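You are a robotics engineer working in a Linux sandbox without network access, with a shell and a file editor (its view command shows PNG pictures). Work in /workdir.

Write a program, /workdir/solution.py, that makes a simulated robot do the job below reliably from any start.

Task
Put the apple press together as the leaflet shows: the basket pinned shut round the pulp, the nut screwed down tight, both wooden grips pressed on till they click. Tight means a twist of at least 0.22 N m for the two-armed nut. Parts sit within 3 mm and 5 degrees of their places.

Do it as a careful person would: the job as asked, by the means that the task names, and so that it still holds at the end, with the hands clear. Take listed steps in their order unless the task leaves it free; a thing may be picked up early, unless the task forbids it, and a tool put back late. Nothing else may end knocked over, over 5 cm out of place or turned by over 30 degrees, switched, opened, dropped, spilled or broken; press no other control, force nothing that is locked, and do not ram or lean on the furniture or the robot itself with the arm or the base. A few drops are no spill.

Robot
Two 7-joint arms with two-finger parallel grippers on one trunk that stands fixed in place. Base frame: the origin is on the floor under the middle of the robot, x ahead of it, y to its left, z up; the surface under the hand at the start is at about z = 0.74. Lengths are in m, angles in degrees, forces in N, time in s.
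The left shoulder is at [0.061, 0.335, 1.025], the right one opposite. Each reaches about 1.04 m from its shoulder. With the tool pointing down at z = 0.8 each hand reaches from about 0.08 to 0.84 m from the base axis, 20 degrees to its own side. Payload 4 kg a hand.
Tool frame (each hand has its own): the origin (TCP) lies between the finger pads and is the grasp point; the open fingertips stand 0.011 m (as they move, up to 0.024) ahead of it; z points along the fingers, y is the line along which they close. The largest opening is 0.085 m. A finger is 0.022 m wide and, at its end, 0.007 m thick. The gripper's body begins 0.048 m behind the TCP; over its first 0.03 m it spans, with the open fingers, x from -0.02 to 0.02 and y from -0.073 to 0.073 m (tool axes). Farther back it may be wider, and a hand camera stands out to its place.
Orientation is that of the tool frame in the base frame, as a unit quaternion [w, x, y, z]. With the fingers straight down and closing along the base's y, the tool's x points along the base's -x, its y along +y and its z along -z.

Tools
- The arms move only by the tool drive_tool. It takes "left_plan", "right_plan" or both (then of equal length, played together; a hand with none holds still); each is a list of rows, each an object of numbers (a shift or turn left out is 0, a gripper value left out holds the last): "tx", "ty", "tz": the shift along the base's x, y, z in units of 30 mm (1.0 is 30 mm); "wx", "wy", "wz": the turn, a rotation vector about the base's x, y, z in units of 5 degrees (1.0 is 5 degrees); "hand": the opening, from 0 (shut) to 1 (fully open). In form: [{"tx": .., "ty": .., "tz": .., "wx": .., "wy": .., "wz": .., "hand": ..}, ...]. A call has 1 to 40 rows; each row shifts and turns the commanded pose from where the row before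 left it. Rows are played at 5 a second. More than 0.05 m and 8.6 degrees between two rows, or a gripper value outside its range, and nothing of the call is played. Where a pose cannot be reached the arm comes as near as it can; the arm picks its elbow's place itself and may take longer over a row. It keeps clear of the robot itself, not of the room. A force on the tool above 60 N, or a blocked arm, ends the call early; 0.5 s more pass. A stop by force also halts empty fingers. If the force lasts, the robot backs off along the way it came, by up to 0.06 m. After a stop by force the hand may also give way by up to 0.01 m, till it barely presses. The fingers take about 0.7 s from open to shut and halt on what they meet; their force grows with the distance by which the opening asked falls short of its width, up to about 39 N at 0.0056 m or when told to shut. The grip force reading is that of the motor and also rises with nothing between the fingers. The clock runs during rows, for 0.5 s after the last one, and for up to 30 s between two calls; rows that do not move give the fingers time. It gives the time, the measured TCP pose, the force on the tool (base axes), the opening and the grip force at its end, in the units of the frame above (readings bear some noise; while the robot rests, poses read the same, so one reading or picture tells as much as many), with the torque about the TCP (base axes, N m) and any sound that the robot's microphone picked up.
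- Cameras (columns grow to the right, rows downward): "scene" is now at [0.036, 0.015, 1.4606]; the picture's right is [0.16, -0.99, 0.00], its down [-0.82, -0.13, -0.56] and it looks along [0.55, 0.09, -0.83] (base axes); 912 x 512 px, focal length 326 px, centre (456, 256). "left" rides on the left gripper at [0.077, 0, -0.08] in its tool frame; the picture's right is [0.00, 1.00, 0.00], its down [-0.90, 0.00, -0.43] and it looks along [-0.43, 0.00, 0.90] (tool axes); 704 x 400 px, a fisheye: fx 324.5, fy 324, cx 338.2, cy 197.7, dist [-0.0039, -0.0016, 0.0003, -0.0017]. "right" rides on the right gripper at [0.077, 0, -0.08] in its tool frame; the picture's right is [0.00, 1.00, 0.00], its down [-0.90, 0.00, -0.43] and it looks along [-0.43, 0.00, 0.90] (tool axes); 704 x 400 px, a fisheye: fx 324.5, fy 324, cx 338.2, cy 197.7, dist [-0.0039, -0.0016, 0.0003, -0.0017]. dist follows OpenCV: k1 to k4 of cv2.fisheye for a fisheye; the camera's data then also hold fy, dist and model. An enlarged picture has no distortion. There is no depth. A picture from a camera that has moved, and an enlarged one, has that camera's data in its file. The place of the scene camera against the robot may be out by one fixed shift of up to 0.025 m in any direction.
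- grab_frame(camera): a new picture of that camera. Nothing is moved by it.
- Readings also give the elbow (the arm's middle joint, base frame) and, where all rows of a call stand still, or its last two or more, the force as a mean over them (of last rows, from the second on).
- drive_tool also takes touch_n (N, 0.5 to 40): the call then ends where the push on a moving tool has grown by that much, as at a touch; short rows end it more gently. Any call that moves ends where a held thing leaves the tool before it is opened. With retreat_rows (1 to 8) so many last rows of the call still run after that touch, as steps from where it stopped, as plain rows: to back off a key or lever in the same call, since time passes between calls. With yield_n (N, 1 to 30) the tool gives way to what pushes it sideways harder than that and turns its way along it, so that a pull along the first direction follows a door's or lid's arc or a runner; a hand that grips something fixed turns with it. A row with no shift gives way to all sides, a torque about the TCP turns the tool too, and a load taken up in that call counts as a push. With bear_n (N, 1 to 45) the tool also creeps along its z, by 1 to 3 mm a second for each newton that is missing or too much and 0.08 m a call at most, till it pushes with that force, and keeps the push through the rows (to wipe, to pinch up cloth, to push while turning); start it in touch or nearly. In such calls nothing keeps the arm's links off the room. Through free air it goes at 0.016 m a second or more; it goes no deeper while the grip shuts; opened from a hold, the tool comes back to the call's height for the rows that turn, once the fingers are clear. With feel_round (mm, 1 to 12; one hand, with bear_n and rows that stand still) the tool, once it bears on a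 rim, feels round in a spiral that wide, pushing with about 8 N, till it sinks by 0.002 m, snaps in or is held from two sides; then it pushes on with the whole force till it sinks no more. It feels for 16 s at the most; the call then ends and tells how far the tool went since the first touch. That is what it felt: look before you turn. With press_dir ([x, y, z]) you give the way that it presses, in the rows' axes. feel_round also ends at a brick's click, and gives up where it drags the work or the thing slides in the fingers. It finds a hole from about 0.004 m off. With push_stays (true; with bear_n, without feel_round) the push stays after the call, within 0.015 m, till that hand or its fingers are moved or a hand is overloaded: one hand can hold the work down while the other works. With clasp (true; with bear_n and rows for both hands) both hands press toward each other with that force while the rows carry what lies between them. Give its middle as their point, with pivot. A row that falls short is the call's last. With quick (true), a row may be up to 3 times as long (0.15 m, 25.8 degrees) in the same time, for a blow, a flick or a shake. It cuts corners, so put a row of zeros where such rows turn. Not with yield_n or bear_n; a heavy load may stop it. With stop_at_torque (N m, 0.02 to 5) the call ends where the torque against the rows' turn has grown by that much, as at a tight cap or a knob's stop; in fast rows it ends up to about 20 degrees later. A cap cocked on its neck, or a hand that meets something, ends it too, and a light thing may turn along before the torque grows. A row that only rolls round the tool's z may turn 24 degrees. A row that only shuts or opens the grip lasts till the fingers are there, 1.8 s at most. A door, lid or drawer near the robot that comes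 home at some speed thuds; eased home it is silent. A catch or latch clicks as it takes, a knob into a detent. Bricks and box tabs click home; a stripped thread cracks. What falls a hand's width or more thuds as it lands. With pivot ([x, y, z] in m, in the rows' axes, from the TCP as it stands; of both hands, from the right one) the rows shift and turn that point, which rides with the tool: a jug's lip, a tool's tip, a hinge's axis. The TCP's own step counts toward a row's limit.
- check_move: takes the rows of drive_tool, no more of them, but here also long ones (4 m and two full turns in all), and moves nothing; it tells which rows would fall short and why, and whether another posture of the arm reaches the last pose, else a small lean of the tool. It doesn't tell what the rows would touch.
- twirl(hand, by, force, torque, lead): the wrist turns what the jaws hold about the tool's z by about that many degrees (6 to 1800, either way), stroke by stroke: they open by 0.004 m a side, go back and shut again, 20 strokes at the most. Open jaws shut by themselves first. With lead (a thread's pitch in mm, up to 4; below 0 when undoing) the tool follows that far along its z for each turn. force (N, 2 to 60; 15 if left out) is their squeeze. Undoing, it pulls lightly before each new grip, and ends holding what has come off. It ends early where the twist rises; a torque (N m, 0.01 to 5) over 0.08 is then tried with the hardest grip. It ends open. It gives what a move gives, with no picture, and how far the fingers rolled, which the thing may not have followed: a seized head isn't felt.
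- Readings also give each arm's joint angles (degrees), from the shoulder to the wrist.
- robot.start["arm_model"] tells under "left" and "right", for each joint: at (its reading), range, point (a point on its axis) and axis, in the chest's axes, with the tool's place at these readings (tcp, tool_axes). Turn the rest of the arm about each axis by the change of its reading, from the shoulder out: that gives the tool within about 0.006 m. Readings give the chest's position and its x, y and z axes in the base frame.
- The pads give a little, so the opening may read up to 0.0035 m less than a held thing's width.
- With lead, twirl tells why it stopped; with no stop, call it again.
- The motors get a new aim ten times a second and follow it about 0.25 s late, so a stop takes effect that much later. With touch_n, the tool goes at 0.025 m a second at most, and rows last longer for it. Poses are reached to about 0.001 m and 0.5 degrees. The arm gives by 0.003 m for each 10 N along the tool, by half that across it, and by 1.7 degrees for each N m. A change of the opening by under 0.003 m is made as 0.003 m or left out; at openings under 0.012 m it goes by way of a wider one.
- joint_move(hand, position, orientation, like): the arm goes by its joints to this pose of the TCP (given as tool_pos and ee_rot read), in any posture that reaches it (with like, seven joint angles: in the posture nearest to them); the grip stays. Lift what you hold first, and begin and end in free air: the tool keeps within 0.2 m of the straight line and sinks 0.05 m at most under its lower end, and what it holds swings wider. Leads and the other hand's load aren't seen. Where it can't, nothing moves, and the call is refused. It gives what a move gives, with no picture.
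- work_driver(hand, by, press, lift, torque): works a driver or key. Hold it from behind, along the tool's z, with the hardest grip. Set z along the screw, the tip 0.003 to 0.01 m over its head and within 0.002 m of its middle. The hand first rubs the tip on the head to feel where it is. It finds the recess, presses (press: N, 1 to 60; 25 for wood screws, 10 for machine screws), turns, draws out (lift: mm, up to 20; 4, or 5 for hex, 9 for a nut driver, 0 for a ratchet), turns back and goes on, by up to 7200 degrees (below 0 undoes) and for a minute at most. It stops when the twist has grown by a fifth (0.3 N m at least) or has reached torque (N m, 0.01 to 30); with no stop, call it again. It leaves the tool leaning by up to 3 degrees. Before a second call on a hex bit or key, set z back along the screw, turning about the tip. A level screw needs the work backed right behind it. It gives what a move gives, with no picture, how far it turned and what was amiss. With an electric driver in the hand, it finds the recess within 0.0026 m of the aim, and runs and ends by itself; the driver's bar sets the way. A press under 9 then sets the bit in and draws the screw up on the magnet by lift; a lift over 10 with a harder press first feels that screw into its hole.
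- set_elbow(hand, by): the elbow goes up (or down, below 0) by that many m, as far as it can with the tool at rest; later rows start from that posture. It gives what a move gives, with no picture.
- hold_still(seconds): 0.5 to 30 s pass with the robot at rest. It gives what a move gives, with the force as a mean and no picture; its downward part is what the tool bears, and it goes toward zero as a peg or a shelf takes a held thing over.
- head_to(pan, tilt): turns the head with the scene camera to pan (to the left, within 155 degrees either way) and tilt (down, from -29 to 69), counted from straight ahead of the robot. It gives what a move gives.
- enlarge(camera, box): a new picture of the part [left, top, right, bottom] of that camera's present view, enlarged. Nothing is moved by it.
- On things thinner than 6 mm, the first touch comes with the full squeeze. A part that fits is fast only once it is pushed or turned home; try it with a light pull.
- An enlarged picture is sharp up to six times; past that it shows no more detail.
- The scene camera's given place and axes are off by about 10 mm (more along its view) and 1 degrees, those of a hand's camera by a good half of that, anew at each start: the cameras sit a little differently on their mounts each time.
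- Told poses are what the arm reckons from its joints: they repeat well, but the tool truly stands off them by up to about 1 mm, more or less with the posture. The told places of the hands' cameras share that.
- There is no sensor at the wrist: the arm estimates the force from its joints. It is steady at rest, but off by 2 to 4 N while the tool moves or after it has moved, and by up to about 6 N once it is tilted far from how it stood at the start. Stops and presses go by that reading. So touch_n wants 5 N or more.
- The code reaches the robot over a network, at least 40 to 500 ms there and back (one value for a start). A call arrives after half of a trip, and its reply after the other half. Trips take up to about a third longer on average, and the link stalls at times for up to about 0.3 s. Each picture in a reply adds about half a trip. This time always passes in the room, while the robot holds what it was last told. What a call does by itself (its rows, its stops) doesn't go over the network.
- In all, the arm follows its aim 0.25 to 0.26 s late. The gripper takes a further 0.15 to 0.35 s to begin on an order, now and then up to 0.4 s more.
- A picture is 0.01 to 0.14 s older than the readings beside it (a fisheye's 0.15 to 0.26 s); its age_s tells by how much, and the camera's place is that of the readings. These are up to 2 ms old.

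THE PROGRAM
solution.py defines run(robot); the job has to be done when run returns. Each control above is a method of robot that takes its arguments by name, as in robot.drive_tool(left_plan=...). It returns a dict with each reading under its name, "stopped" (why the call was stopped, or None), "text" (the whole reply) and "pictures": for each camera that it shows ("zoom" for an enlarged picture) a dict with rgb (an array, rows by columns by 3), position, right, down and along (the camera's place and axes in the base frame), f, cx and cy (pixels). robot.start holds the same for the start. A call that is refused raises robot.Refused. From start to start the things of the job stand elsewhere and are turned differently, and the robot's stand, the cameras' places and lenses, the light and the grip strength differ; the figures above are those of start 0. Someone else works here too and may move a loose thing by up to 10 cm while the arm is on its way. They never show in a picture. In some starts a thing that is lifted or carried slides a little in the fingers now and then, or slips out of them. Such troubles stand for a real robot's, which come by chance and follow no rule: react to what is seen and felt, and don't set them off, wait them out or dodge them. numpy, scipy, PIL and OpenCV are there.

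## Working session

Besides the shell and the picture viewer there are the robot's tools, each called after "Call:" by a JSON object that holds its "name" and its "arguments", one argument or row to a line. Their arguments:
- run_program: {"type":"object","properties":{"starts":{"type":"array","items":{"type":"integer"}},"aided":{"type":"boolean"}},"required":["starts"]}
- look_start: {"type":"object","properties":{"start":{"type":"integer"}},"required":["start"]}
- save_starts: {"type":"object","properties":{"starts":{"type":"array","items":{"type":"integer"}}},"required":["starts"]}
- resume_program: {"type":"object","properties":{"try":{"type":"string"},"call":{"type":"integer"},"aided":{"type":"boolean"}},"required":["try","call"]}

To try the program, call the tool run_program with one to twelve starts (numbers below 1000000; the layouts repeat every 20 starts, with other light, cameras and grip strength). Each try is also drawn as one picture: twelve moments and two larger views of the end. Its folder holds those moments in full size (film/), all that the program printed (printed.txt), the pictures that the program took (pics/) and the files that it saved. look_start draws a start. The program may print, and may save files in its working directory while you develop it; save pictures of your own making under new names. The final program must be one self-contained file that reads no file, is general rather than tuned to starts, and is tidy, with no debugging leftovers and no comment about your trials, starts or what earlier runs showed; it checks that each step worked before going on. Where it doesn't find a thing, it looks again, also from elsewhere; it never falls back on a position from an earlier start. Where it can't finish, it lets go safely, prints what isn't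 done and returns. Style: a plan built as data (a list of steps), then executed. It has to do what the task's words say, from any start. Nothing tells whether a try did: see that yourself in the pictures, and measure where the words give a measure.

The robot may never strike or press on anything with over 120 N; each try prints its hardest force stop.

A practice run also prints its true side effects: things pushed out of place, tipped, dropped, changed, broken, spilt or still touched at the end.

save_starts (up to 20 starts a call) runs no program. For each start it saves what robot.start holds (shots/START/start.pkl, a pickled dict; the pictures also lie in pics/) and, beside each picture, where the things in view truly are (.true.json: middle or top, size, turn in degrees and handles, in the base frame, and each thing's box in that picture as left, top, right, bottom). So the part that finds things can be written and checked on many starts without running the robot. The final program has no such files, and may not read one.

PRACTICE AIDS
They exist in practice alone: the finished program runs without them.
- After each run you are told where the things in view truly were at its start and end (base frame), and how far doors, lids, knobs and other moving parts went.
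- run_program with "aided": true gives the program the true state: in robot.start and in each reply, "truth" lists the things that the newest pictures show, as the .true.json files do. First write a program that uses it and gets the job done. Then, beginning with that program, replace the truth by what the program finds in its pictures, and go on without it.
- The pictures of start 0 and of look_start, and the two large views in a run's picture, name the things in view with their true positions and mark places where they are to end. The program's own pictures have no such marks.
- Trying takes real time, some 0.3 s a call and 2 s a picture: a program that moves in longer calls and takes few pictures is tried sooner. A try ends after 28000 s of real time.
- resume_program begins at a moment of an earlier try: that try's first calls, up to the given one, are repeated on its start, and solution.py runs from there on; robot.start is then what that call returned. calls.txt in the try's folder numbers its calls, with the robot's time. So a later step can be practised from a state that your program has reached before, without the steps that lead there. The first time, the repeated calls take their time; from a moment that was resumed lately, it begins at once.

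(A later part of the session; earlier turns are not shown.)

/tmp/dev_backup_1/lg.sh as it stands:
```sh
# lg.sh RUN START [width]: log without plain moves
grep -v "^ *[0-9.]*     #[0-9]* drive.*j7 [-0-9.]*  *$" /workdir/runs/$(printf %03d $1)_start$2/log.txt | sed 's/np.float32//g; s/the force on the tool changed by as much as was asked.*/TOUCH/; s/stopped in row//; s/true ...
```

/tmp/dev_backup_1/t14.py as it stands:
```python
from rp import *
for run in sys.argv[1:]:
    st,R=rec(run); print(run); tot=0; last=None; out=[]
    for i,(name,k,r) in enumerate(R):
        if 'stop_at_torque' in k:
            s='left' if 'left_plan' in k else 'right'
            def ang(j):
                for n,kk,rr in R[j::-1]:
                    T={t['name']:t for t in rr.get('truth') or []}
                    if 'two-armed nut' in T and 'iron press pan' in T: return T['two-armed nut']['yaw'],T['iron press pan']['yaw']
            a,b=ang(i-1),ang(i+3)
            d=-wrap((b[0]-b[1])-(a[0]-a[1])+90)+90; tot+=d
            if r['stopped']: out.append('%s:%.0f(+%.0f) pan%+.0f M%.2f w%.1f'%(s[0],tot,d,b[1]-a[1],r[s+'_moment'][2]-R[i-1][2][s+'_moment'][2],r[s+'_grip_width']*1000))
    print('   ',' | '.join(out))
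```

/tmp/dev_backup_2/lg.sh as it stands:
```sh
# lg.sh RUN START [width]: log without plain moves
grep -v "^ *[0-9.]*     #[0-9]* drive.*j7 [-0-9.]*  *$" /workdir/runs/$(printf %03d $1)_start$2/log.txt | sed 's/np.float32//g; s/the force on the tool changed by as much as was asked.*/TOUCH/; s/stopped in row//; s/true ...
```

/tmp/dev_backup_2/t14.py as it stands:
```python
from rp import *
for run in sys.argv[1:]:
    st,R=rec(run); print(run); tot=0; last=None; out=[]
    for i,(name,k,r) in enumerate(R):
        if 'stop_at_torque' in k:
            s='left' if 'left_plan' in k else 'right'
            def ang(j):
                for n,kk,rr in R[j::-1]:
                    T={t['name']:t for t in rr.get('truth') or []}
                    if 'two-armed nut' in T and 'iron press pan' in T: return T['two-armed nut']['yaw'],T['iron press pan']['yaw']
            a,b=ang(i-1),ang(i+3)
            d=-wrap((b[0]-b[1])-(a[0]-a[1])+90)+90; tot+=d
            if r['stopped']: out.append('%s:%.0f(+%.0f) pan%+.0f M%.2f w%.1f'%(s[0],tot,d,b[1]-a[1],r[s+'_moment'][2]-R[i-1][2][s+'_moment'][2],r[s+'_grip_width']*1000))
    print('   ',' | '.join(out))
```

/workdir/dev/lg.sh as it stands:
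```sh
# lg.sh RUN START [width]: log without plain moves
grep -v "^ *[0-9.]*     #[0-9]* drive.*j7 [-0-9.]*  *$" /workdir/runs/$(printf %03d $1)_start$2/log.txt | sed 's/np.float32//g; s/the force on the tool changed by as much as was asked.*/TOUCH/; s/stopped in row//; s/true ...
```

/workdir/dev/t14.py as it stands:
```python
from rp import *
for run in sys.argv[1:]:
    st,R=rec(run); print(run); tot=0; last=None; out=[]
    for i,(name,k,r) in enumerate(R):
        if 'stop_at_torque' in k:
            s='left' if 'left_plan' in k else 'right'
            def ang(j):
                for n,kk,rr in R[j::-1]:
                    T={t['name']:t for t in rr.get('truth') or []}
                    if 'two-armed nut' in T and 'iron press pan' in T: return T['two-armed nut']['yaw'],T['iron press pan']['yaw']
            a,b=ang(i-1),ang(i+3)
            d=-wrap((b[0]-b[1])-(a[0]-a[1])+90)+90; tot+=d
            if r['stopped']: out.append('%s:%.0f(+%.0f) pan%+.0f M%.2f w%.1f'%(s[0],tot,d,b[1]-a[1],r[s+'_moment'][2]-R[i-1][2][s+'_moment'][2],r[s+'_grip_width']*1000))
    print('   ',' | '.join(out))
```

```bash
cd /workdir; sh dev/lg.sh 26 58 200 | grep -E "STEP|holder|HOLDER|pin|SAY" | grep -v "fit.*PIN" | head -90; cd dev; python t14.py 26.52 26.53 26.54 26.55 26.56 26.57 26.59 26.37 26.38 26.39 26.27
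```

```text
   0.0 STEP find_pan () 0 call 0
  13.3 STEP calibrate ('right',) 0 call 4
  33.9 STEP calibrate ('left',) 0 call 13
  59.0 STEP find_parts () 0 call 22
 103.4   fit #56 HOLDER q 0.54 [661.2 394.1 740. ] yaw 16.4 tilt 0.0 d [-0.  -0.7 -0. ] | E [-9.8 -3.9 -0. ] yaw 90.4 tt 0
 103.4   fit #56 HOLDER q 0.99 [671.6 397.1 739.9] yaw 16.1 tilt 0.0 d [ 0.4  0.3 -0.1] | E [ 0.6 -0.9 -0.1] yaw 90.1 tt 0
 103.4   > evidence first holder 0.81 q 0.99 score 0.82 share 0.68 tilt 0 [672. 397. 758.]  cpu 0.0
 103.4   fit #57 HOLDER q 0.53 [661.2 394.1 740. ] yaw 16.4 tilt 0.0 d [-0.  -0.7 -0. ] | E [-9.8 -3.9 -0. ] yaw 90.4 tt 0
 103.4   fit #57 HOLDER q 1.00 [671.6 397.2 739.9] yaw 16.1 tilt 0.0 d [ 0.4  0.4 -0.1] | E [ 0.6 -0.8 -0.1] yaw 90.1 tt 0
 103.4   > evidence second holder 0.82 q 1.00 score 0.82 share 0.68 tilt 0 [672. 397. 758.]  cpu 0.0
 103.4   > evidence first pin 0.26 q 0.97 score 0.27 share 0.51 tilt 0 [672. 397. 771.]  cpu 0.0
 188.5 STEP set_on ('black-eyed half',) 0 call 108
 226.3 STEP set_on ('red-eyed half',) 0 call 127
 265.9 STEP set_on ('first pin',) 0 call 146
 265.9   > plan first pin ('left', 'pitch 0', 'wrist 5', 'strain 0.02') cpu 0.3
 273.3   > evidence first pin 0.32 q 0.99 score 0.33 share 0.83 tilt 0 [671. 398. 771.]  cpu 0.0
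 298.3       TRUTH brass-headed pin [527.  31. 838.] tilt 0 yaw -157.0 foot 0.811
 304.5   > sits first pin True [-0.21  1.68 -0.51] tilt 0.9 cpu 0.7
 304.5 STEP set_on ('second pin',) 0 call 165
 309.2   > evidence second pin 0.00 q 0.18 score 0.40 share 0.39 tilt 89 [544.  -8. 747.] {'doubt': 0.15} cpu 0.0
 309.2   > evidence second pin 0.00 q 0.38 score 0.47 share 0.31 tilt 96 [552.  19. 747.] {'doubt': 0.15} cpu 0.0
 309.2   > evidence second pin 0.00 q 1.00 score 0.49 share 0.16 tilt 174 [539.   6. 767.] {'doubt': 0.15} cpu 0.0
 315.5   > evidence second pin 0.00 q 0.21 score 0.14 share 0.72 tilt 0 [671. 402. 771.]  cpu 0.0
 315.5   > evidence second pin 0.00 q 0.20 score 0.13 share 0.72 tilt 0 [670. 402. 771.]  cpu 0.0
 315.5   > evidence second pin 0.00 q 0.12 score 0.15 share 0.56 tilt 93 [552.  12. 747.] {'doubt': 0.15} cpu 0.0
 315.5   > evidence second pin 0.00 q 0.22 score 0.17 share 0.24 tilt 91 [547.  22. 747.] {'doubt': 0.15} cpu 0.0
 315.5   > evidence second pin 0.00 q 0.21 score 0.14 share 0.60 tilt 92 [521.   6. 747.] {'doubt': 0.15} cpu 0.0
 323.7   > evidence second pin 0.00 q 0.21 score 0.11 share 0.74 tilt 0 [669. 399. 771.]  cpu 0.0
 323.7   > evidence second pin 0.00 q 0.20 score 0.11 share 0.74 tilt 0 [669. 399. 771.]  cpu 0.0
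 323.7   > evidence second pin 0.00 q 0.31 score 0.32 share 0.27 tilt 90 [499.  10. 747.] {'doubt': 0.15} cpu 0.0
 323.7   > evidence second pin 0.00 q 0.23 score 0.29 share 0.39 tilt 87 [470.   1. 747.] {'doubt': 0.15} cpu 0.0
 358.8   > evidence second pin 0.00 q 0.22 score 0.10 share 0.56 tilt 0 [672. 400. 771.]  cpu 0.0
 358.8   > evidence second pin 0.00 q 0.22 score 0.10 share 0.56 tilt 0 [672. 400. 771.]  cpu 0.0
 358.8   > evidence second pin 0.00 q 0.51 score 0.34 share 1.00 tilt 176 [339. 520. 767.] {'doubt': 0.15} cpu 0.0
 358.8   > evidence second pin 0.00 q 0.42 score 0.32 share 1.00 tilt 177 [337. 522. 767.] {'doubt': 0.15} cpu 0.0
 358.8   > evidence second pin 0.00 q 0.49 score 0.34 share 1.00 tilt 176 [339. 520. 767.] {'doubt': 0.15} cpu 0.0
 358.8   > evidence second pin 0.00 q 0.33 score 0.31 share 0.95 tilt 90 [327. 532. 747.] {'doubt': 0.15} cpu 0.0
 358.8   > evidence second pin 0.00 q 0.48 score 0.34 share 1.00 tilt 176 [339. 520. 767.] {'doubt': 0.15} cpu 0.0
 358.8   > evidence second pin 0.00 q 0.33 score 0.19 share 1.00 tilt 176 [377. 525. 767.] {'doubt': 0.15} cpu 0.0
 358.8   > evidence second pin 0.00 q 0.37 score 0.16 share 1.00 tilt 177 [378. 490. 767.] {'doubt': 0.15} cpu 0.0
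 358.8   > evidence second pin 0.00 q 0.32 score 0.23 share 1.00 tilt 90 [352. 533. 747.] {'doubt': 0.15} cpu 0.0
 371.0   > evidence second pin 0.00 q 0.15 score 0.09 share 0.89 tilt 0 [675. 396. 771.]  cpu 0.0
 371.0   > evidence second pin 0.00 q 0.13 score 0.09 share 0.89 tilt 0 [675. 396. 771.]  cpu 0.0
 377.9   > evidence second pin 0.00 q 0.18 score 0.14 share 0.72 tilt 0 [675. 398. 771.]  cpu 0.0
 377.9   > evidence second pin 0.00 q 0.16 score 0.13 share 0.72 tilt 0 [674. 399. 771.]  cpu 0.0
 377.9   > evidence second pin 0.25 q 0.62 score 0.41 share 1.00 tilt 174 [352. 509. 767.] {'doubt': 0.15} cpu 0.0
 377.9   > evidence second pin 0.28 q 0.70 score 0.41 share 1.00 tilt 171 [353. 510. 767.] {'doubt': 0.15} cpu 0.0
 377.9   > evidence second pin 0.24 q 0.60 score 0.41 share 1.00 tilt 173 [351. 512. 767.] {'doubt': 0.15} cpu 0.0
 377.9   > evidence second pin 0.24 q 0.59 score 0.41 share 1.00 tilt 175 [351. 509. 767.] {'doubt': 0.15} cpu 0.0
 377.9   > evidence second pin 0.25 q 0.61 score 0.41 share 1.00 tilt 175 [350. 510. 767.] {'doubt': 0.15} cpu 0.0
 377.9   > evidence second pin 0.00 q 0.28 score 0.15 share 1.00 tilt 172 [334. 531. 767.] {'doubt': 0.15} cpu 0.0
 391.6   > evidence second pin 0.00 q 0.36 score 0.30 share 1.00 tilt 150 [344. 513. 781.]  cpu 0.0
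 391.6   > evidence second pin 0.00 q 0.36 score 0.13 share 1.00 tilt 150 [344. 513. 781.]  cpu 0.0
26.52
    r:2186(+163) pan+0 M0.05 w41.6 | r:2189(+3) pan+0 M-0.12 w41.9 | r:2190(+1) pan-1 M0.06 w41.6
26.53
    l:2189(+153) pan+0 M0.27 w39.6 | l:2191(+2) pan-1 M0.69 w40.8
26.54
    r:2188(+149) pan+0 M0.23 w40.0 | r:2191(+3) pan-1 M0.63 w42.4
26.55
    r:2189(+129) pan+0 M0.27 w38.9 | r:2191(+2) pan-2 M0.60 w42.9
26.56
    l:2191(+156) pan-1 M-0.18 w45.2 | l:2192(+1) pan-3 M0.56 w42.9
26.57
    l:2188(+155) pan+0 M0.27 w40.8 | l:2191(+3) pan-2 M0.65 w38.4
26.59
    r:2188(+140) pan+0 M0.14 w38.8 | r:2190(+2) pan+0 M-0.01 w41.6 | r:2190(+0) pan-1 M-0.13 w41.6
26.37
    l:2187(+135) pan+0 M-0.02 w42.5 | l:2193(+6) pan+0 M0.80 w40.0
26.38
    l:2187(+65) pan+0 M0.05 w42.0 | l:2188(+1) pan+0 M0.15 w42.0 | l:2189(+1) pan+0 M-0.04 w42.0
26.39
    r:2184(+122) pan+0 M-0.08 w42.5 | r:2190(+6) pan-1 M0.68 w40.3
26.27
    l:2186(+66) pan+0 M0.31 w39.5 | l:2190(+4) pan+0 M0.63 w38.7
```

```bash
cd /workdir; wc -l dev/p*.py dev/dbg.py; cat dev/p4_job.py
```

```text
  244 dev/p1_shapes.py
  220 dev/p2_vision.py
  220 dev/p3_motion.py
  717 dev/p4_job.py
   85 dev/dbg.py
 1486 total


# ---------------------------------------------------------------------------------------- parts

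ROUND, ACROSS = range(0, 360, 15), (-90, 90)


def resting(shape, turn=(0, 0, 0), yaws=ROUND, lift=0):
    """Poses of a turned shape on the table, with its middle over the origin."""
    frame = pose(turn=turn) @ pose(-shape.middle)
    return [pose((TABLE + lift * MM - shape.lowest(frame)) * Z, yaw * Z) @ frame for yaw in yaws]


@dataclass
class Grasp:
    """The tool's pose in a part's frame, the part's width between the fingers, and how little it is liked."""
    tool: np.ndarray
    width: float
    cost: float


def pinches(width, *styles, yaws=ROUND, place=np.eye(4), cost=0):
    """Grasps of a width (mm) about the z axis of place.

    A style is (pitch, how far the fingertips reach past that axis, their height), in degrees and mm.
    """
    return [Grasp(backed(place @ at(0, 0, 0, yaw) @ at(-past * np.sign(pitch), 0, height) @ pointing(0, pitch),
                         fingertip(width * MM)), width * MM, cost + abs(pitch) / 100 + 0.5 * (pitch < 0))
            for pitch, past, height in styles for yaw in yaws]


def both_ways(*styles):
    return [(side * pitch, past, height) for pitch, past, height in styles for side in (1, -1)]


@dataclass
class Kind:
    """What parts of one sort have in common.

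    margin: half the width of its slimmest telling feature, in mm. proof: the quality of fit that tells it from
    other things. rests: its upright poses on the table; falls: lists of those it may take after a fall.
    grasps serve to put it on the press, aids only to set it straight. turns: yaws that serve as well on the press.
    """
    shape: Shape
    margin: float
    proof: float
    rests: list
    falls: list = ()
    grasps: list = ()
    aids: list = ()
    turns: list = (0,)


def half_kind(shape):
    staves = {angle: at(0, 0, 0, angle) @ at(60.2, 0, 0) for angle in (0, -40, 40, -60, 60, -80, 80)}
    by_the_top = [grasp for stave in staves.values()
                  for grasp in pinches(9, (0, 0, 68), *both_ways((45, 4, 70)), yaws=ACROSS, place=stave, cost=1)]
    by_an_edge = [grasp for angle in (-80, 80)
                  for grasp in pinches(9, *both_ways((90, 7, 30)), yaws=ACROSS, place=staves[angle], cost=1)]
    return Kind(shape, 4, 0.65, resting(shape, yaws=range(0, 360, 6)),
                [resting(shape, side * 90 * Y, range(0, 360, 6)) for side in (1, -1)],
                pinches(9, *both_ways((25, 4, 68)), yaws=ACROSS, place=staves[0]), by_the_top + by_an_edge)


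def ring_kind(shape, margin, width, tips):
    return Kind(shape, margin, 0.72, resting(shape, yaws=[0]), [resting(shape, 90 * Y)],
                pinches(width, (0, 0, tips)),
                pinches(width, *both_ways((25, 4, 6), (45, 8, 9), (90, 10, 5)))
                + pinches(width, *both_ways((45, -1, 9)), cost=2) + pinches(width - 2, *both_ways((45, -9, 9)), cost=4),
                ROUND)


def lengthwise(length, radius):
    """Grasps of a lying rod by its two ends."""
    styles = (0, 0, 1 - radius), *both_ways((30, 2, 6.5 - radius), (50, 2, 9.5 - radius))
    return pinches(length, *styles, yaws=ACROSS, place=pose(length / 2 * MM * Z, -90 * Y), cost=1.5)


HOLDER_KIND = Kind(HOLDER, 4, 0.75, resting(HOLDER, yaws=range(0, 90, 10)))
PIN_KIND = Kind(PIN, 2.5, 0.72, [], [resting(PIN, 90 * Y), resting(PIN, 180 * Y, [0])],
                pinches(15, (0, 0, 35))
                + pinches(15, *both_ways((30, -3, 40.5), (45, -1.3, 38.2), (60, 1, 36.5)), cost=1),
                pinches(15, *both_ways((90, 6.5, 43), (135, 0, 45.5))) + lengthwise(54, 7.5)
                + pinches(6, *both_ways((90, 4, 16), (130, 0, 18)), cost=2), ROUND)
SPACER_KIND = ring_kind(SPACER, 3, 50, 1.5)
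GRIP_KIND = Kind(GRIP, 3, 0.62, resting(GRIP, yaws=[0]), [resting(GRIP, 90 * Y), resting(GRIP, 180 * Y, [0])],
                 pinches(24, (0, 0, 12), (25, 3, 16))
                 + pinches(24, *both_ways((30, 0.5, 25.5), (45, 2.2, 23.2), (60, 4.5, 21.5)), cost=1),
                 pinches(24, *both_ways((90, 10.5, 28), (135, 2.2, 31.8))) + lengthwise(42, 11), ROUND)
NUT_KIND = Kind(NUT, 3, 0.58, resting(NUT, yaws=range(0, 180, 6)), [resting(NUT, 90 * X, range(0, 360, 6))],
                pinches(31, (0, 0, 4), yaws=(0, 180)),
                pinches(31, *both_ways((25, 4, 7)), yaws=(0, 180))
                + [grasp for end in (-53, 53) for grasp in
                   pinches(8, *both_ways((45, 0, 28), (90, 6, 32)), yaws=ACROSS, place=at(end, 0, 0), cost=1)], ROUND)
KINDS = {
    "pan": Kind(PAN, 6, 0.5, resting(PAN, yaws=[0], lift=24)),
    "leaflet": Kind(LEAFLET, 10, 0.4, resting(LEAFLET, yaws=range(-40, 41, 4))),
    "black-eyed half": half_kind(BLACK_HALF),
    "red-eyed half": half_kind(RED_HALF),
    "disc": Kind(DISC, 5, 0.7, resting(DISC, yaws=[0]), [], pinches(40, (25, 3, 19)),
                 pinches(40, (0, 0, 19), *both_ways((40, 5, 22))), ROUND),
    "first holder": HOLDER_KIND, "second holder": HOLDER_KIND,
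    "first pin": PIN_KIND, "second pin": PIN_KIND,
    "nut": NUT_KIND,
    "first spacer": SPACER_KIND, "second spacer": SPACER_KIND,
    "washer": ring_kind(WASHER, 2.5, 38, 1),
    "first grip": GRIP_KIND, "second grip": GRIP_KIND,
}
LOOKALIKES = {BLACK_HALF: RED_HALF, RED_HALF: BLACK_HALF}


@dataclass(eq=False)
class Part:
    """frame is where it was last seen, known tells whether that still holds, fitted whether it is on the press."""
    name: str
    kind: Kind
    frame: np.ndarray = None
    known: bool = False
    fitted: bool = False

    @property
    def shape(self):
        return self.kind.shape

    @property
    def middle(self):
        return carry(self.frame, self.shape.middle)


@dataclass
class Seat:
    """Where a part belongs, in the frame of a base part, and how much higher it may come to rest."""
    base: str
    place: np.ndarray
    slack: float = 4 * MM


# ---------------------------------------------------------------------------------------- bench

OVERLOOKS = np.array([(0.5, 0.1), (0.5, 0.4), (0.48, -0.18), (0.66, 0.1), (0.35, 0.25), (0.35, -0.05),
                      (0.62, -0.32), (0.62, 0.5), (0.36, 0.52), (0.38, -0.38)])
PARKED = {"left": pose((0.42, 0.6, 1.12)) @ pointing(210), "right": pose((0.46, -0.48, 1.12)) @ pointing(160)}
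NUDGES = [(0, 0), (0, 0), (1.2, 0), (-1.2, 0), (0, 1.2), (0, -1.2), (1.8, 1.8), (-1.8, -1.8), (1.8, -1.8), (-1.8, 1.8)]
TAKING, LEAVING = 0.02, 0.012  # how much wider than a part the fingers open


def leeway(frame):
    """How far a fit may shift (mm) and turn a part from a pose at which it rests."""
    return (10, 10, 0.3, 0, 0, 10) if tilt(frame) < 1 and frame[2, 3] < TABLE + 5 * MM else (6, 6, 1.5, 4, 4, 10)


def outline(view, part, frame):
    """How well the colours in a picture agree with the outline of a part at this pose."""
    return contrast(view, part.shape, frame, grid(), 0.7 * part.kind.margin * MM)[0]


def best_fit(fits, lead=0):
    """The fit of the highest quality; the first one has so much of a lead."""
    first, *others = fits
    return max([first, *others], key=lambda fit: fit.quality + lead * (fit is first))


class Bench:
    """The robot's two hands, of which one works at a time, and what it knows of the things on the table."""

    def __init__(self, robot):
        readings = dict(robot.start)
        self.hands = {side: Hand(robot, side, readings) for side in SHOULDERS}
        self.hand = None
        self.parts = {name: Part(name, kind) for name, kind in KINDS.items()}
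        self.pan = self.parts["pan"]
        self.setbacks = 0
        self.chance = np.random.default_rng(0)

    def scenery(self, left_out=None):
        return [(part.shape, part.frame) for part in self.parts.values() if part.known and part is not left_out]

    def whim(self):
        """A small random cost that makes a choice come out differently after a setback."""
        return min(self.setbacks, 3) * 0.3 * self.chance.random()

    # Moving about

    def travel(self, goal, hovering=False):
        """Goes to a pose through free air, or with hovering to the lowest free pose over it.

        A load stays low over the table and rises only just before the press.
        """
        hand = self.hand
        room, body, start = Room(self.scenery(hand.load)), hand.body, hand.tool
        margin, step = (0.018, 0.02) if hand.load else (0.03, 0.035)
        goal = room.clear(goal, body, margin) if hovering else goal
        low, high = sorted((start[2, 3], goal[2, 3]))

        def free_height(tool):
            if hand.load:
                tool = levelled(tool, high if apart(tool, self.pan.frame) < 0.17 else low)
            else:
                tool = levelled(tool, max(tool[2, 3], min(high, 0.9)))
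            roomy = room.clear(tool, body, margin)
            return (roomy if hand.strain(roomy) < 4 else room.clear(tool, body, 0.01))[2, 3]

        poses = hand.path(start, goal, step)
        heights = np.array([start[2, 3], *map(free_height, poses), goal[2, 3]])
        heights = np.minimum(np.maximum.accumulate(heights), np.maximum.accumulate(heights[::-1])[::-1])
        hand.move(*(levelled(tool, heights[i:i + 3].max()) for i, tool in enumerate(poses)), goal, step=step)

    def park(self):
        """Takes the hand out of the way; by its joints if the arm is twisted, or stuck high over the table."""
        if hand := self.hand:
            try:
                self.travel(PARKED[hand.side])
                if not hand.twisted:
                    return
            except Trouble:
                hand.move(levelled(hand.tool, max(hand.tool[2, 3], 1.05)))
            hand.jump(PARKED[hand.side])

    def use(self, hand):
        """Gives the work to a hand, untwisted and with the other one out of its way."""
        if hand is not self.hand:
            self.hand = next(other for other in self.hands.values() if other is not hand)
            self.park()
            self.hand = hand
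        if hand.twisted:
            self.park()
        return hand

    def nearer_hand(self, point):
        return self.hands["left" if point[1] > MIDLINE else "right"]

    def overlook(self, spot):
        """A wide picture of the table from over a spot."""
        hand = self.use(self.nearer_hand(spot))
        self.travel(camera_over(spot, 1.18, hand.easy_yaw(spot), 14))
        hand.spread(WIDEST)
        return hand.look(np.append(spot, TABLE), 0.3)

    # Finding things

    def look_at(self, part, frame):
        return self.hand.look(carry(frame, part.shape.middle), 1.2 * part.shape.radius + 0.012)

    def fit(self, views, part, start, spread, **options):
        return refine(views, part.shape, start, spread, blockers=self.scenery(part), **options)

    def is_taken(self, part, frame):
        """Whether a part at this pose would lie in another thing that is known."""
        points = carry(frame, part.shape.cloud)
        low, high = points[:, 2].min() + 4 * MM, points[:, 2].max() - MM
        for shape, place in self.scenery(part):
            other = carry(place, shape.cloud)
            tree = cKDTree(other[(low < other[:, 2]) & (other[:, 2] < high), :2])
            if np.mean(tree.query(points[:, :2])[0] < 5 * MM) > 0.4:
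                return True
        return False

    def exposure(self, part, frame, eye):
        """The share of a part at this pose that no other thing hides from an eye."""
        points = carry(frame, some(part.shape.cloud, 80))
        hidden = [shape.hides(carry(inverse(place), eye), carry(inverse(place), points))
                  for shape, place in self.scenery(part)]
        return 1 - np.any(hidden, 0).mean()

    def evidence(self, view, part, fit, doubt=0):
        """How well a picture bears out a fit; 0 if it shows too little of the part or something else explains it."""
        in_view, in_all = (len(visible_edges(view, part.shape, fit.frame, 300, blockers).points)
                           for blockers in ([view.fingers, *self.scenery(part)], ()))
        rivals = [other for other in self.parts.values() if other.shape is LOOKALIKES.get(part.shape) and not other.known]
        own, *others = (outline(view, candidate, fit.frame) for candidate in (part, *rivals))
        shown = fit.quality > part.kind.proof - doubt and in_view > (0.4 - doubt) * in_all
        return fit.quality * own * (shown and own > max([0.15, *others]))

    def accept(self, view, part, fit):
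        part.known = self.evidence(view, part, fit) > 0
        part.frame = fit.frame if part.known else part.frame
        return part.known

    def recognise(self, views, part, frame, postures):
        """Fits a part that is at about this pose, or there in another posture."""
        there, margin = pose(carry(frame, part.shape.middle) * (1, 1, 0)), part.kind.margin * MM
        starts = [search(views[0], part.shape, [there @ rest for rest in rests], grid(0.012, margin / 2), margin)[0][1]
                  for rests in postures]
        return best_fit(self.fit(views, part, start, leeway(start)) for start in (frame, *starts))

    def sight(self, part, frame, postures):
        view = self.look_at(part, frame)
        return view, part, self.recognise([view], part, frame, postures)

    def inspect(self, part, frame, postures):
        """Looks from two sides whether a part is at about this pose; it may lean on something or lie on top of it."""
        middle, views = carry(frame, part.shape.middle), []
        hand = self.use(self.nearer_hand(middle))
        tools = {side: min((camera_on(middle, 0.2 + part.shape.radius, pose(turn=25 * toward(side)) @ pointing(yaw, 18))
                            for yaw in ROUND), key=hand.strain) for side in range(0, 360, 30)}
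        costs = {side: hand.strain(tool) - 5 * self.exposure(part, frame, (tool @ CAMERA)[:3, 3]) + self.whim()
                 for side, tool in tools.items()}
        pairs = [pair for pair in combinations(costs, 2) if abs(wrap(pair[0] - pair[1])) >= 90]
        for side in sorted(min(pairs, key=lambda pair: costs[pair[0]] + costs[pair[1]]), key=costs.get):
            self.travel(tools[side], hovering=True)
            views.append(self.look_at(part, frame))
        fit = self.recognise(views, part, frame, postures)
        if fit.quality < 0.9:
            turns = [0 * Z] + [angle * toward(side) for angle in (20, 40) for side in range(0, 360, 45)]
            leaning = [self.fit(views, part, pivoted(fit.frame, carry(fit.frame, part.shape.middle), turn),
                                (8, 8, 8, 15, 15, 15), reach=8 * MM) for turn in turns]
            fit = best_fit([fit, *leaning], lead=0.04)
        return not self.is_taken(part, fit.frame) and any(self.accept(view, part, fit) for view in views)

    def spot(self, view, part, around, fallen):
        """Searches a wide picture round a point of the table, and looks closely at the likeliest places."""
< truncated lines 319-428 >
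...asp.cost + self.whim() + self.cost(hand, room, part.frame, grasp, TAKING)
                for goal, extra in goals:
                    if taking + extra < least:
                        cost = taking + extra + self.cost(hand, room, goal, grasp, LEAVING)
                        best, least = ((hand, grasp), cost) if cost < least else (best, least)
        return best

    def best_goal(self, goals):
        """Of some goals for the load, given as (pose, cost), the one that suits the hand best."""
        hand = self.hand
        room, grasp = Room(self.scenery(hand.load)), Grasp(inverse(hand.hold), round(hand.opening, 3), 0)
        return min(goals, key=lambda goal: (goal[1] + self.cost(hand, room, goal[0], grasp, LEAVING),
                                            hand.strain(goal[0] @ grasp.tool) - 5 * (goal[0] @ grasp.tool)[2, 3]))[0]

    def seat_goals(self, part, seat):
        return [(self.seat_pose(seat) @ at(0, 0, 0, yaw), 0) for yaw in part.kind.turns]

    def table_goals(self, part):
        """Poses for a part on a free spot of the table; it is best upright, or else with its top toward the robot.

        Chance decides among those that are about as good, so that a part isn't set down awkwardly time after time.
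        """
        others = cKDTree(np.concatenate([carry(frame, shape.cloud)[:, :2] for shape, frame in self.scenery(part)]))
        spots = np.array([(x, y) for x in np.arange(0.52, 0.63, 0.02) for y in np.arange(-0.3, 0.5, 0.02)])
        merits = np.minimum(others.query(spots)[0] - part.shape.radius, 0.07)
        spot = spots[np.argmax(merits - 0.1 * np.linalg.norm(spots - part.middle[:2], axis=1))]
        postures = sum(part.kind.falls, part.kind.rests or [pose(TABLE * Z)])
        rests = [rest @ at(0, 0, 0, yaw) for rest in postures for yaw in part.kind.turns]
        return [(pose((*spot, 0)) @ rest, angle_between(rest[:3, 2], 2 * Z - X) / 6 + 0.5 * self.chance.random())
                for rest in rests if abs(part.shape.lowest(rest) - TABLE) < MM]

    def fetch(self, part, seat):
        """Takes a part up in a way that serves at its seat. One that lies badly for this is first set straight."""
        for _ in range(3):
            if not part.known:
                self.find_again(part)
            if choice := self.plan(part, part.kind.grasps, self.seat_goals(part, seat)):
                return self.pick(part, *choice)
            choice = self.plan(part, [*part.kind.grasps, *part.kind.aids], self.table_goals(part))
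            if not choice:
                break
            self.pick(part, *choice)
            self.set_down()
        part.known = False
        raise Trouble(f"the fingers can't get at the {part.name}")

    def pick(self, part, hand, grasp):
        self.use(hand).spread(grasp.width + TAKING)
        expected = part.frame
        self.travel(backed(expected @ grasp.tool, 0.07))
        view = self.look_at(part, expected)
        if not self.accept(view, part, self.fit([view], part, expected, leeway(expected))):
            raise Trouble(f"the {part.name} isn't where it was")
        goal = part.frame @ grasp.tool
        goal = raised(goal, max(-headroom(goal, grasp.width), 0))
        hand.move(backed(goal, 0.05))
        if hand.feel(goal, 5 * MM) < 3 * MM:
            hand.spread(0)
            if abs(hand.opening - grasp.width) < 4 * MM:
                hand.load, hand.hold = part, inverse(hand.tool) @ part.frame
                if self.see_load():
                    return self.lift()
            hand.spread(grasp.width + TAKING)
        part.known = False
        hand.move(backed(hand.tool, 0.07))
        raise Trouble(f"the fingers missed the {part.name}")

    def lift(self):
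        """Lifts the load a little. One that has rolled under the pan is first drawn out from there."""
        hand, shift = self.hand, 2 * MM * Z
        points = carry(hand.load.frame, hand.load.shape.cloud)
        low = points[points[:, 2] < TABLE + 0.026]
        pan = cKDTree(carry(self.pan.frame, PAN.cloud)[:, :2])
        while len(low) and pan.query((low + shift)[:, :2])[0].min() < 6 * MM:
            shift += 5 * MM * toward(bearing(hand.load.middle - self.pan.frame[:3, 3]))
        hand.move(pose(shift) @ hand.tool, raised(pose(shift) @ hand.tool, 0.013), step=0.005)

    def see_load(self):
        """Measures how the part lies in the fingers, where it may have slid. Tells whether it was seen there."""
        hand, part = self.hand, self.hand.load
        view = hand.look(part.middle, 1.15 * part.shape.radius + 0.005)
        fit = self.fit([view], part, part.frame, (1.5, 0.5, 3, 1, 2, 1.5), axes=hand.tool, reach=3 * MM)
        if fit.quality < 0.8:
            slid = [self.fit([view], part, raised(part.frame, drop * MM), (3, 1, 3, 2, 6, 2), axes=hand.tool)
                    for drop in (4, 0, -4, -8, -12)]
            fit = best_fit([fit, *(other for other in slid if part.shape.lowest(other.frame) > TABLE - 2 * MM)], lead=0.05)
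        if fit.quality > 0.5:
            part.frame, hand.hold = fit.frame, inverse(hand.tool) @ fit.frame
        return fit.quality > 0.5

    def see_work(self, base):
        """Measures the load and the part that it goes on from one viewpoint, so that the camera's errors cancel."""
        view = self.see_press()
        if base is not self.pan:
            fit = self.fit([view], base, base.frame, (2, 2, 1, 0, 0, 2))
            base.frame = fit.frame if fit.quality > 0.5 else base.frame
        if not self.see_load():
            raise Trouble(f"the {self.hand.load.name} has shifted in the fingers")

    def lower(self, seat):
        """Brings the load over its seat and feels it down; where it lands high, it is tried again a little aside."""
        hand, part, base = self.hand, self.hand.load, self.parts[seat.base]
        place = inverse(base.frame) @ self.best_goal(self.seat_goals(part, seat))
        self.travel(base.frame @ place @ inverse(hand.hold), hovering=True)
        for count, (x, y) in enumerate(NUDGES):
            self.see_work(base)
            goal = base.frame @ at(x, y, 0) @ place @ inverse(hand.hold)
            hand.move(levelled(goal, hand.tool[2, 3]))
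            hand.feel(raised(goal, -4 * MM), force=min(6 + count, 10))
            self.see_load()
            error = inverse(base.frame @ place) @ part.frame
            if error[2, 3] < seat.slack and np.linalg.norm(error[:2, 3]) < 4 * MM:
                return
            hand.move(raised(hand.tool, 8 * MM))
        raise Trouble(f"the {part.name} doesn't go down onto its seat")

    def let_go(self):
        self.hand.spread(self.hand.opening + LEAVING)
        self.hand.move(backed(self.hand.tool, 0.04))

    def set_down(self):
        """Puts the load, if there is one, on a free spot of the table, or else straight down if the arm stays stuck."""
        hand = self.hand
        if hand and (part := self.use(hand).load):
            goal = self.best_goal(self.table_goals(part)) @ inverse(hand.hold)
            try:
                self.travel(goal, hovering=True)
            except Trouble:
                if self.setbacks < 4 or not hand.load:
                    raise
                goal = levelled(hand.tool, TABLE)
            hand.feel(raised(goal, -4 * MM))
            self.let_go()
            part.known = False


# ---------------------------------------------------------------------------------------- steps

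STIRS = pinches(42, (0, 0, 5), yaws=(0, 180))
PLAY = 48  # how far the fingers turn from there before they meet the nut's arms
FIRM, HARD = 0.33, 0.47  # N m; the nut is tight at 0.22, and the torque reading is rough


def find_pan(bench):
    pan = bench.pan
    for spot in OVERLOOKS:
        view = bench.overlook(spot)
        score, frame = search(view, PAN, [pose((*spot, TABLE))], grid(0.2, 8 * MM), 6 * MM)[0]
        if score > 0.4:
            pan.frame, pan.known = locate_pan([view], frame, 0.015), True
            return
    raise Trouble("the pan is nowhere to be seen")


def calibrate(bench, side):
    """Learns how a hand's camera sits on its mount, from views of the pan from several sides."""
    if bench.setbacks:
        find_pan(bench)
    hand, pan, views = bench.use(bench.hands[side]), bench.pan, []
    middle = carry(pan.frame, 0.08 * Z)
    yaw = hand.easy_yaw(middle)
    for turn in (-100, -40, 40, 100):
        tool = pose(turn=15 * toward(yaw + 90)) @ pointing(yaw + turn + 30 * bench.whim())
        bench.travel(camera_on(middle, 0.27, tool), hovering=True)
        views.append(hand.look(middle, 0.14))
    start = locate_pan(views, pan.frame, 0.03)
    fit = best_fit(refine(views, PAN, start, (10, 10, 0.3, 0, 0, 3), reach=reach * MM, mount_spread=(6, 6, 12, 1, 1, 1))
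                   for reach in (12, 20, 28))
    if fit.quality < 0.62:
        raise Trouble(f"the pictures of the {side} camera don't agree on the pan")
    pan.frame, hand.mount = levelled(fit.frame, TABLE), hand.mount @ fit.change


def find_parts(bench):
    """Finds what stands on the table. A part that is missed here is searched for again when its turn comes."""
    bench.find([bench.parts["leaflet"]], np.roll(OVERLOOKS, -3, 0)[:4])
    bench.find([part for part in bench.parts.values() if part.name != "leaflet"], np.roll(OVERLOOKS, -1, 0))


def set_on(bench, name, seat):
    """Puts a part on its seat. One that was lost right over it may have dropped into place."""
    part = bench.parts[name]
    lost_there = not part.known and part.frame is not None and apart(part.frame, bench.seat_pose(seat)) < 0.03
    if lost_there and bench.sits(part, seat):
        return
    bench.fetch(part, seat)
    bench.lower(seat)
    bench.let_go()
    part.known = False
    if not bench.sits(part, seat):
        raise Trouble(f"the {name} doesn't sit on its seat")


def stir(hand, nut, by, step):
    """Sets the open fingers on both sides of the nut's hub and pushes its arms round by up to so much.

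    Gives the torque that stopped the stroke, or 0 if it ran to its end.
    """
    start = max((nut.frame @ grasp.tool for grasp in STIRS), key=lambda tool: wrap(hand.wrist(tool) + 50))
    hand.spread(STIRS[0].width)
    hand.move(levelled(start, hand.tool[2, 3]), raised(start, 0.02))
    if hand.feel(start, 4 * MM) > 3 * MM:
        hand.move(raised(start, 0.04))
        raise Trouble("the fingers don't get in beside the nut's arms")
    by, turned, unloaded = np.clip(hand.wrist(start) + 110 - PLAY, 30, by), -PLAY, hand.torque
    for _ in range(4):  # a stop before the fingers meet the arms is a false one
        ran = hand.roll(turned - by, step, stop_at_torque=FIRM)
        turned = wrap(lean_and_yaw(start)[1] - lean_and_yaw(hand.tool)[1] - 120) + 120 - PLAY
        if turned > -6:
            break
    torque = 0 if ran else max(hand.torque - unloaded, FIRM)
    nut.frame = nut.frame @ at(0, 0, -turned / 180, -max(turned, 0))
    hand.roll(8)
    hand.move(raised(hand.tool, 0.03))
    return torque


def screw_down(bench, height):
    """Turns the nut down half a turn at a stroke, until it meets a hard torque, or a firm one three times running."""
    nut, pan = bench.parts["nut"], bench.pan
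    hand = bench.use(min(bench.hands.values(), key=lambda hand: min(hand.strain(nut.frame @ g.tool) for g in STIRS)))
    view, stops, tight = bench.view_press(), 0, False
    for _ in range(36):
        fit = bench.see_upright(view, nut, nut.frame)
        if fit.quality < 0.5:
            raise Trouble("the nut can't be made out")
        place = inverse(pan.frame) @ fit.frame
        over = max(place[2, 3] / MM - height, 0)
        nut.frame = pan.frame @ at(0, 0, height + over * (not tight), bearing(place[:3, 0]))
        if tight and over > 3:
            raise Trouble("the nut jams before it is down")
        if tight:
            return
        torque = stir(hand, nut, 30, 2.5) if stops else stir(hand, nut, 180, 6)
        stops = stops + 1 if torque else 0
        tight = torque > HARD or stops == 3
        view = bench.view_press() if tight else bench.see_press()
    raise Trouble("the nut doesn't get tight")


def press_home(bench, name, seat):
    """Presses on a grip with the shut fingertips until it snaps onto its stud."""
    grip, room = bench.parts[name], Room(bench.scenery(bench.parts[name]))
    options = [(hand, push) for hand in bench.hands.values() for push in pinches(0, (0, 0, 42))]
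    hand, push = min(options, key=lambda option: bench.cost(option[0], room, bench.seat_pose(seat), option[1], 0))
    bench.use(hand).spread(0)
    goal, snaps = bench.seat_pose(seat) @ push.tool, hand.snaps
    bench.travel(raised(goal, seat.slack + 0.008))
    for force in (18, 24, 30):
        hand.feel(raised(goal, -0.012), 1.5 * MM, force)
        hand.move(raised(hand.tool, 0.015))
        if hand.snaps > snaps:
            return
    raise Trouble(f"the {name} doesn't click")


STUDS = [Seat("nut", at(end, 0, 20), slack=12 * MM) for end in (53, -53)]
PLAN = [
    ("find the pan", find_pan, ()),
    ("calibrate the right camera", calibrate, ("right",)),
    ("calibrate the left camera", calibrate, ("left",)),
    ("find the parts", find_parts, ()),
    ("set the black-eyed half at the back", set_on, ("black-eyed half", Seat("pan", at(-1, 0, 30, 180)))),
    ("set the red-eyed half at the spout", set_on, ("red-eyed half", Seat("pan", at(1, 0, 30)))),
    ("pin one side of the basket", set_on, ("first pin", Seat("pan", at(0.5, 80, 71)))),
    ("pin the other side of the basket", set_on, ("second pin", Seat("pan", at(0.5, -80, 71)))),
    ("lay the disc on the pulp", set_on, ("disc", Seat("pan", at(0, 0, 90)))),
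    ("put on the first spacer", set_on, ("first spacer", Seat("pan", at(0, 0, 122)))),
    ("put on the second spacer", set_on, ("second spacer", Seat("pan", at(0, 0, 137)))),
    ("put on the washer", set_on, ("washer", Seat("pan", at(0, 0, 152)))),
    ("set the nut on the thread", set_on, ("nut", Seat("pan", at(0, 0, 172)))),
    ("screw the nut down tight", screw_down, (160,)),
    ("set the first grip on its stud", set_on, ("first grip", STUDS[0])),
    ("press the first grip home", press_home, ("first grip", STUDS[0])),
    ("set the second grip on its stud", set_on, ("second grip", STUDS[1])),
    ("press the second grip home", press_home, ("second grip", STUDS[1])),
]


def attempt(bench, action, *arguments):
    """Tries an action a few times, each time with empty hands. Tells whether it succeeded."""
    for bench.setbacks in range(6):
        try:
            bench.set_down()
            action(bench, *arguments)
            return True
        except Trouble as trouble:
            print(f"Setback: {trouble}.")
    return False


def run(robot):
    bench, steps = Bench(robot), list(PLAN)
    while steps and attempt(bench, steps[0][1], *steps[0][2]):
        steps.pop(0)
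    attempt(bench, Bench.park)
    print("Not done: " + "; ".join(title for title, _, _ in steps) + "." if steps else "The press is put together.")
```

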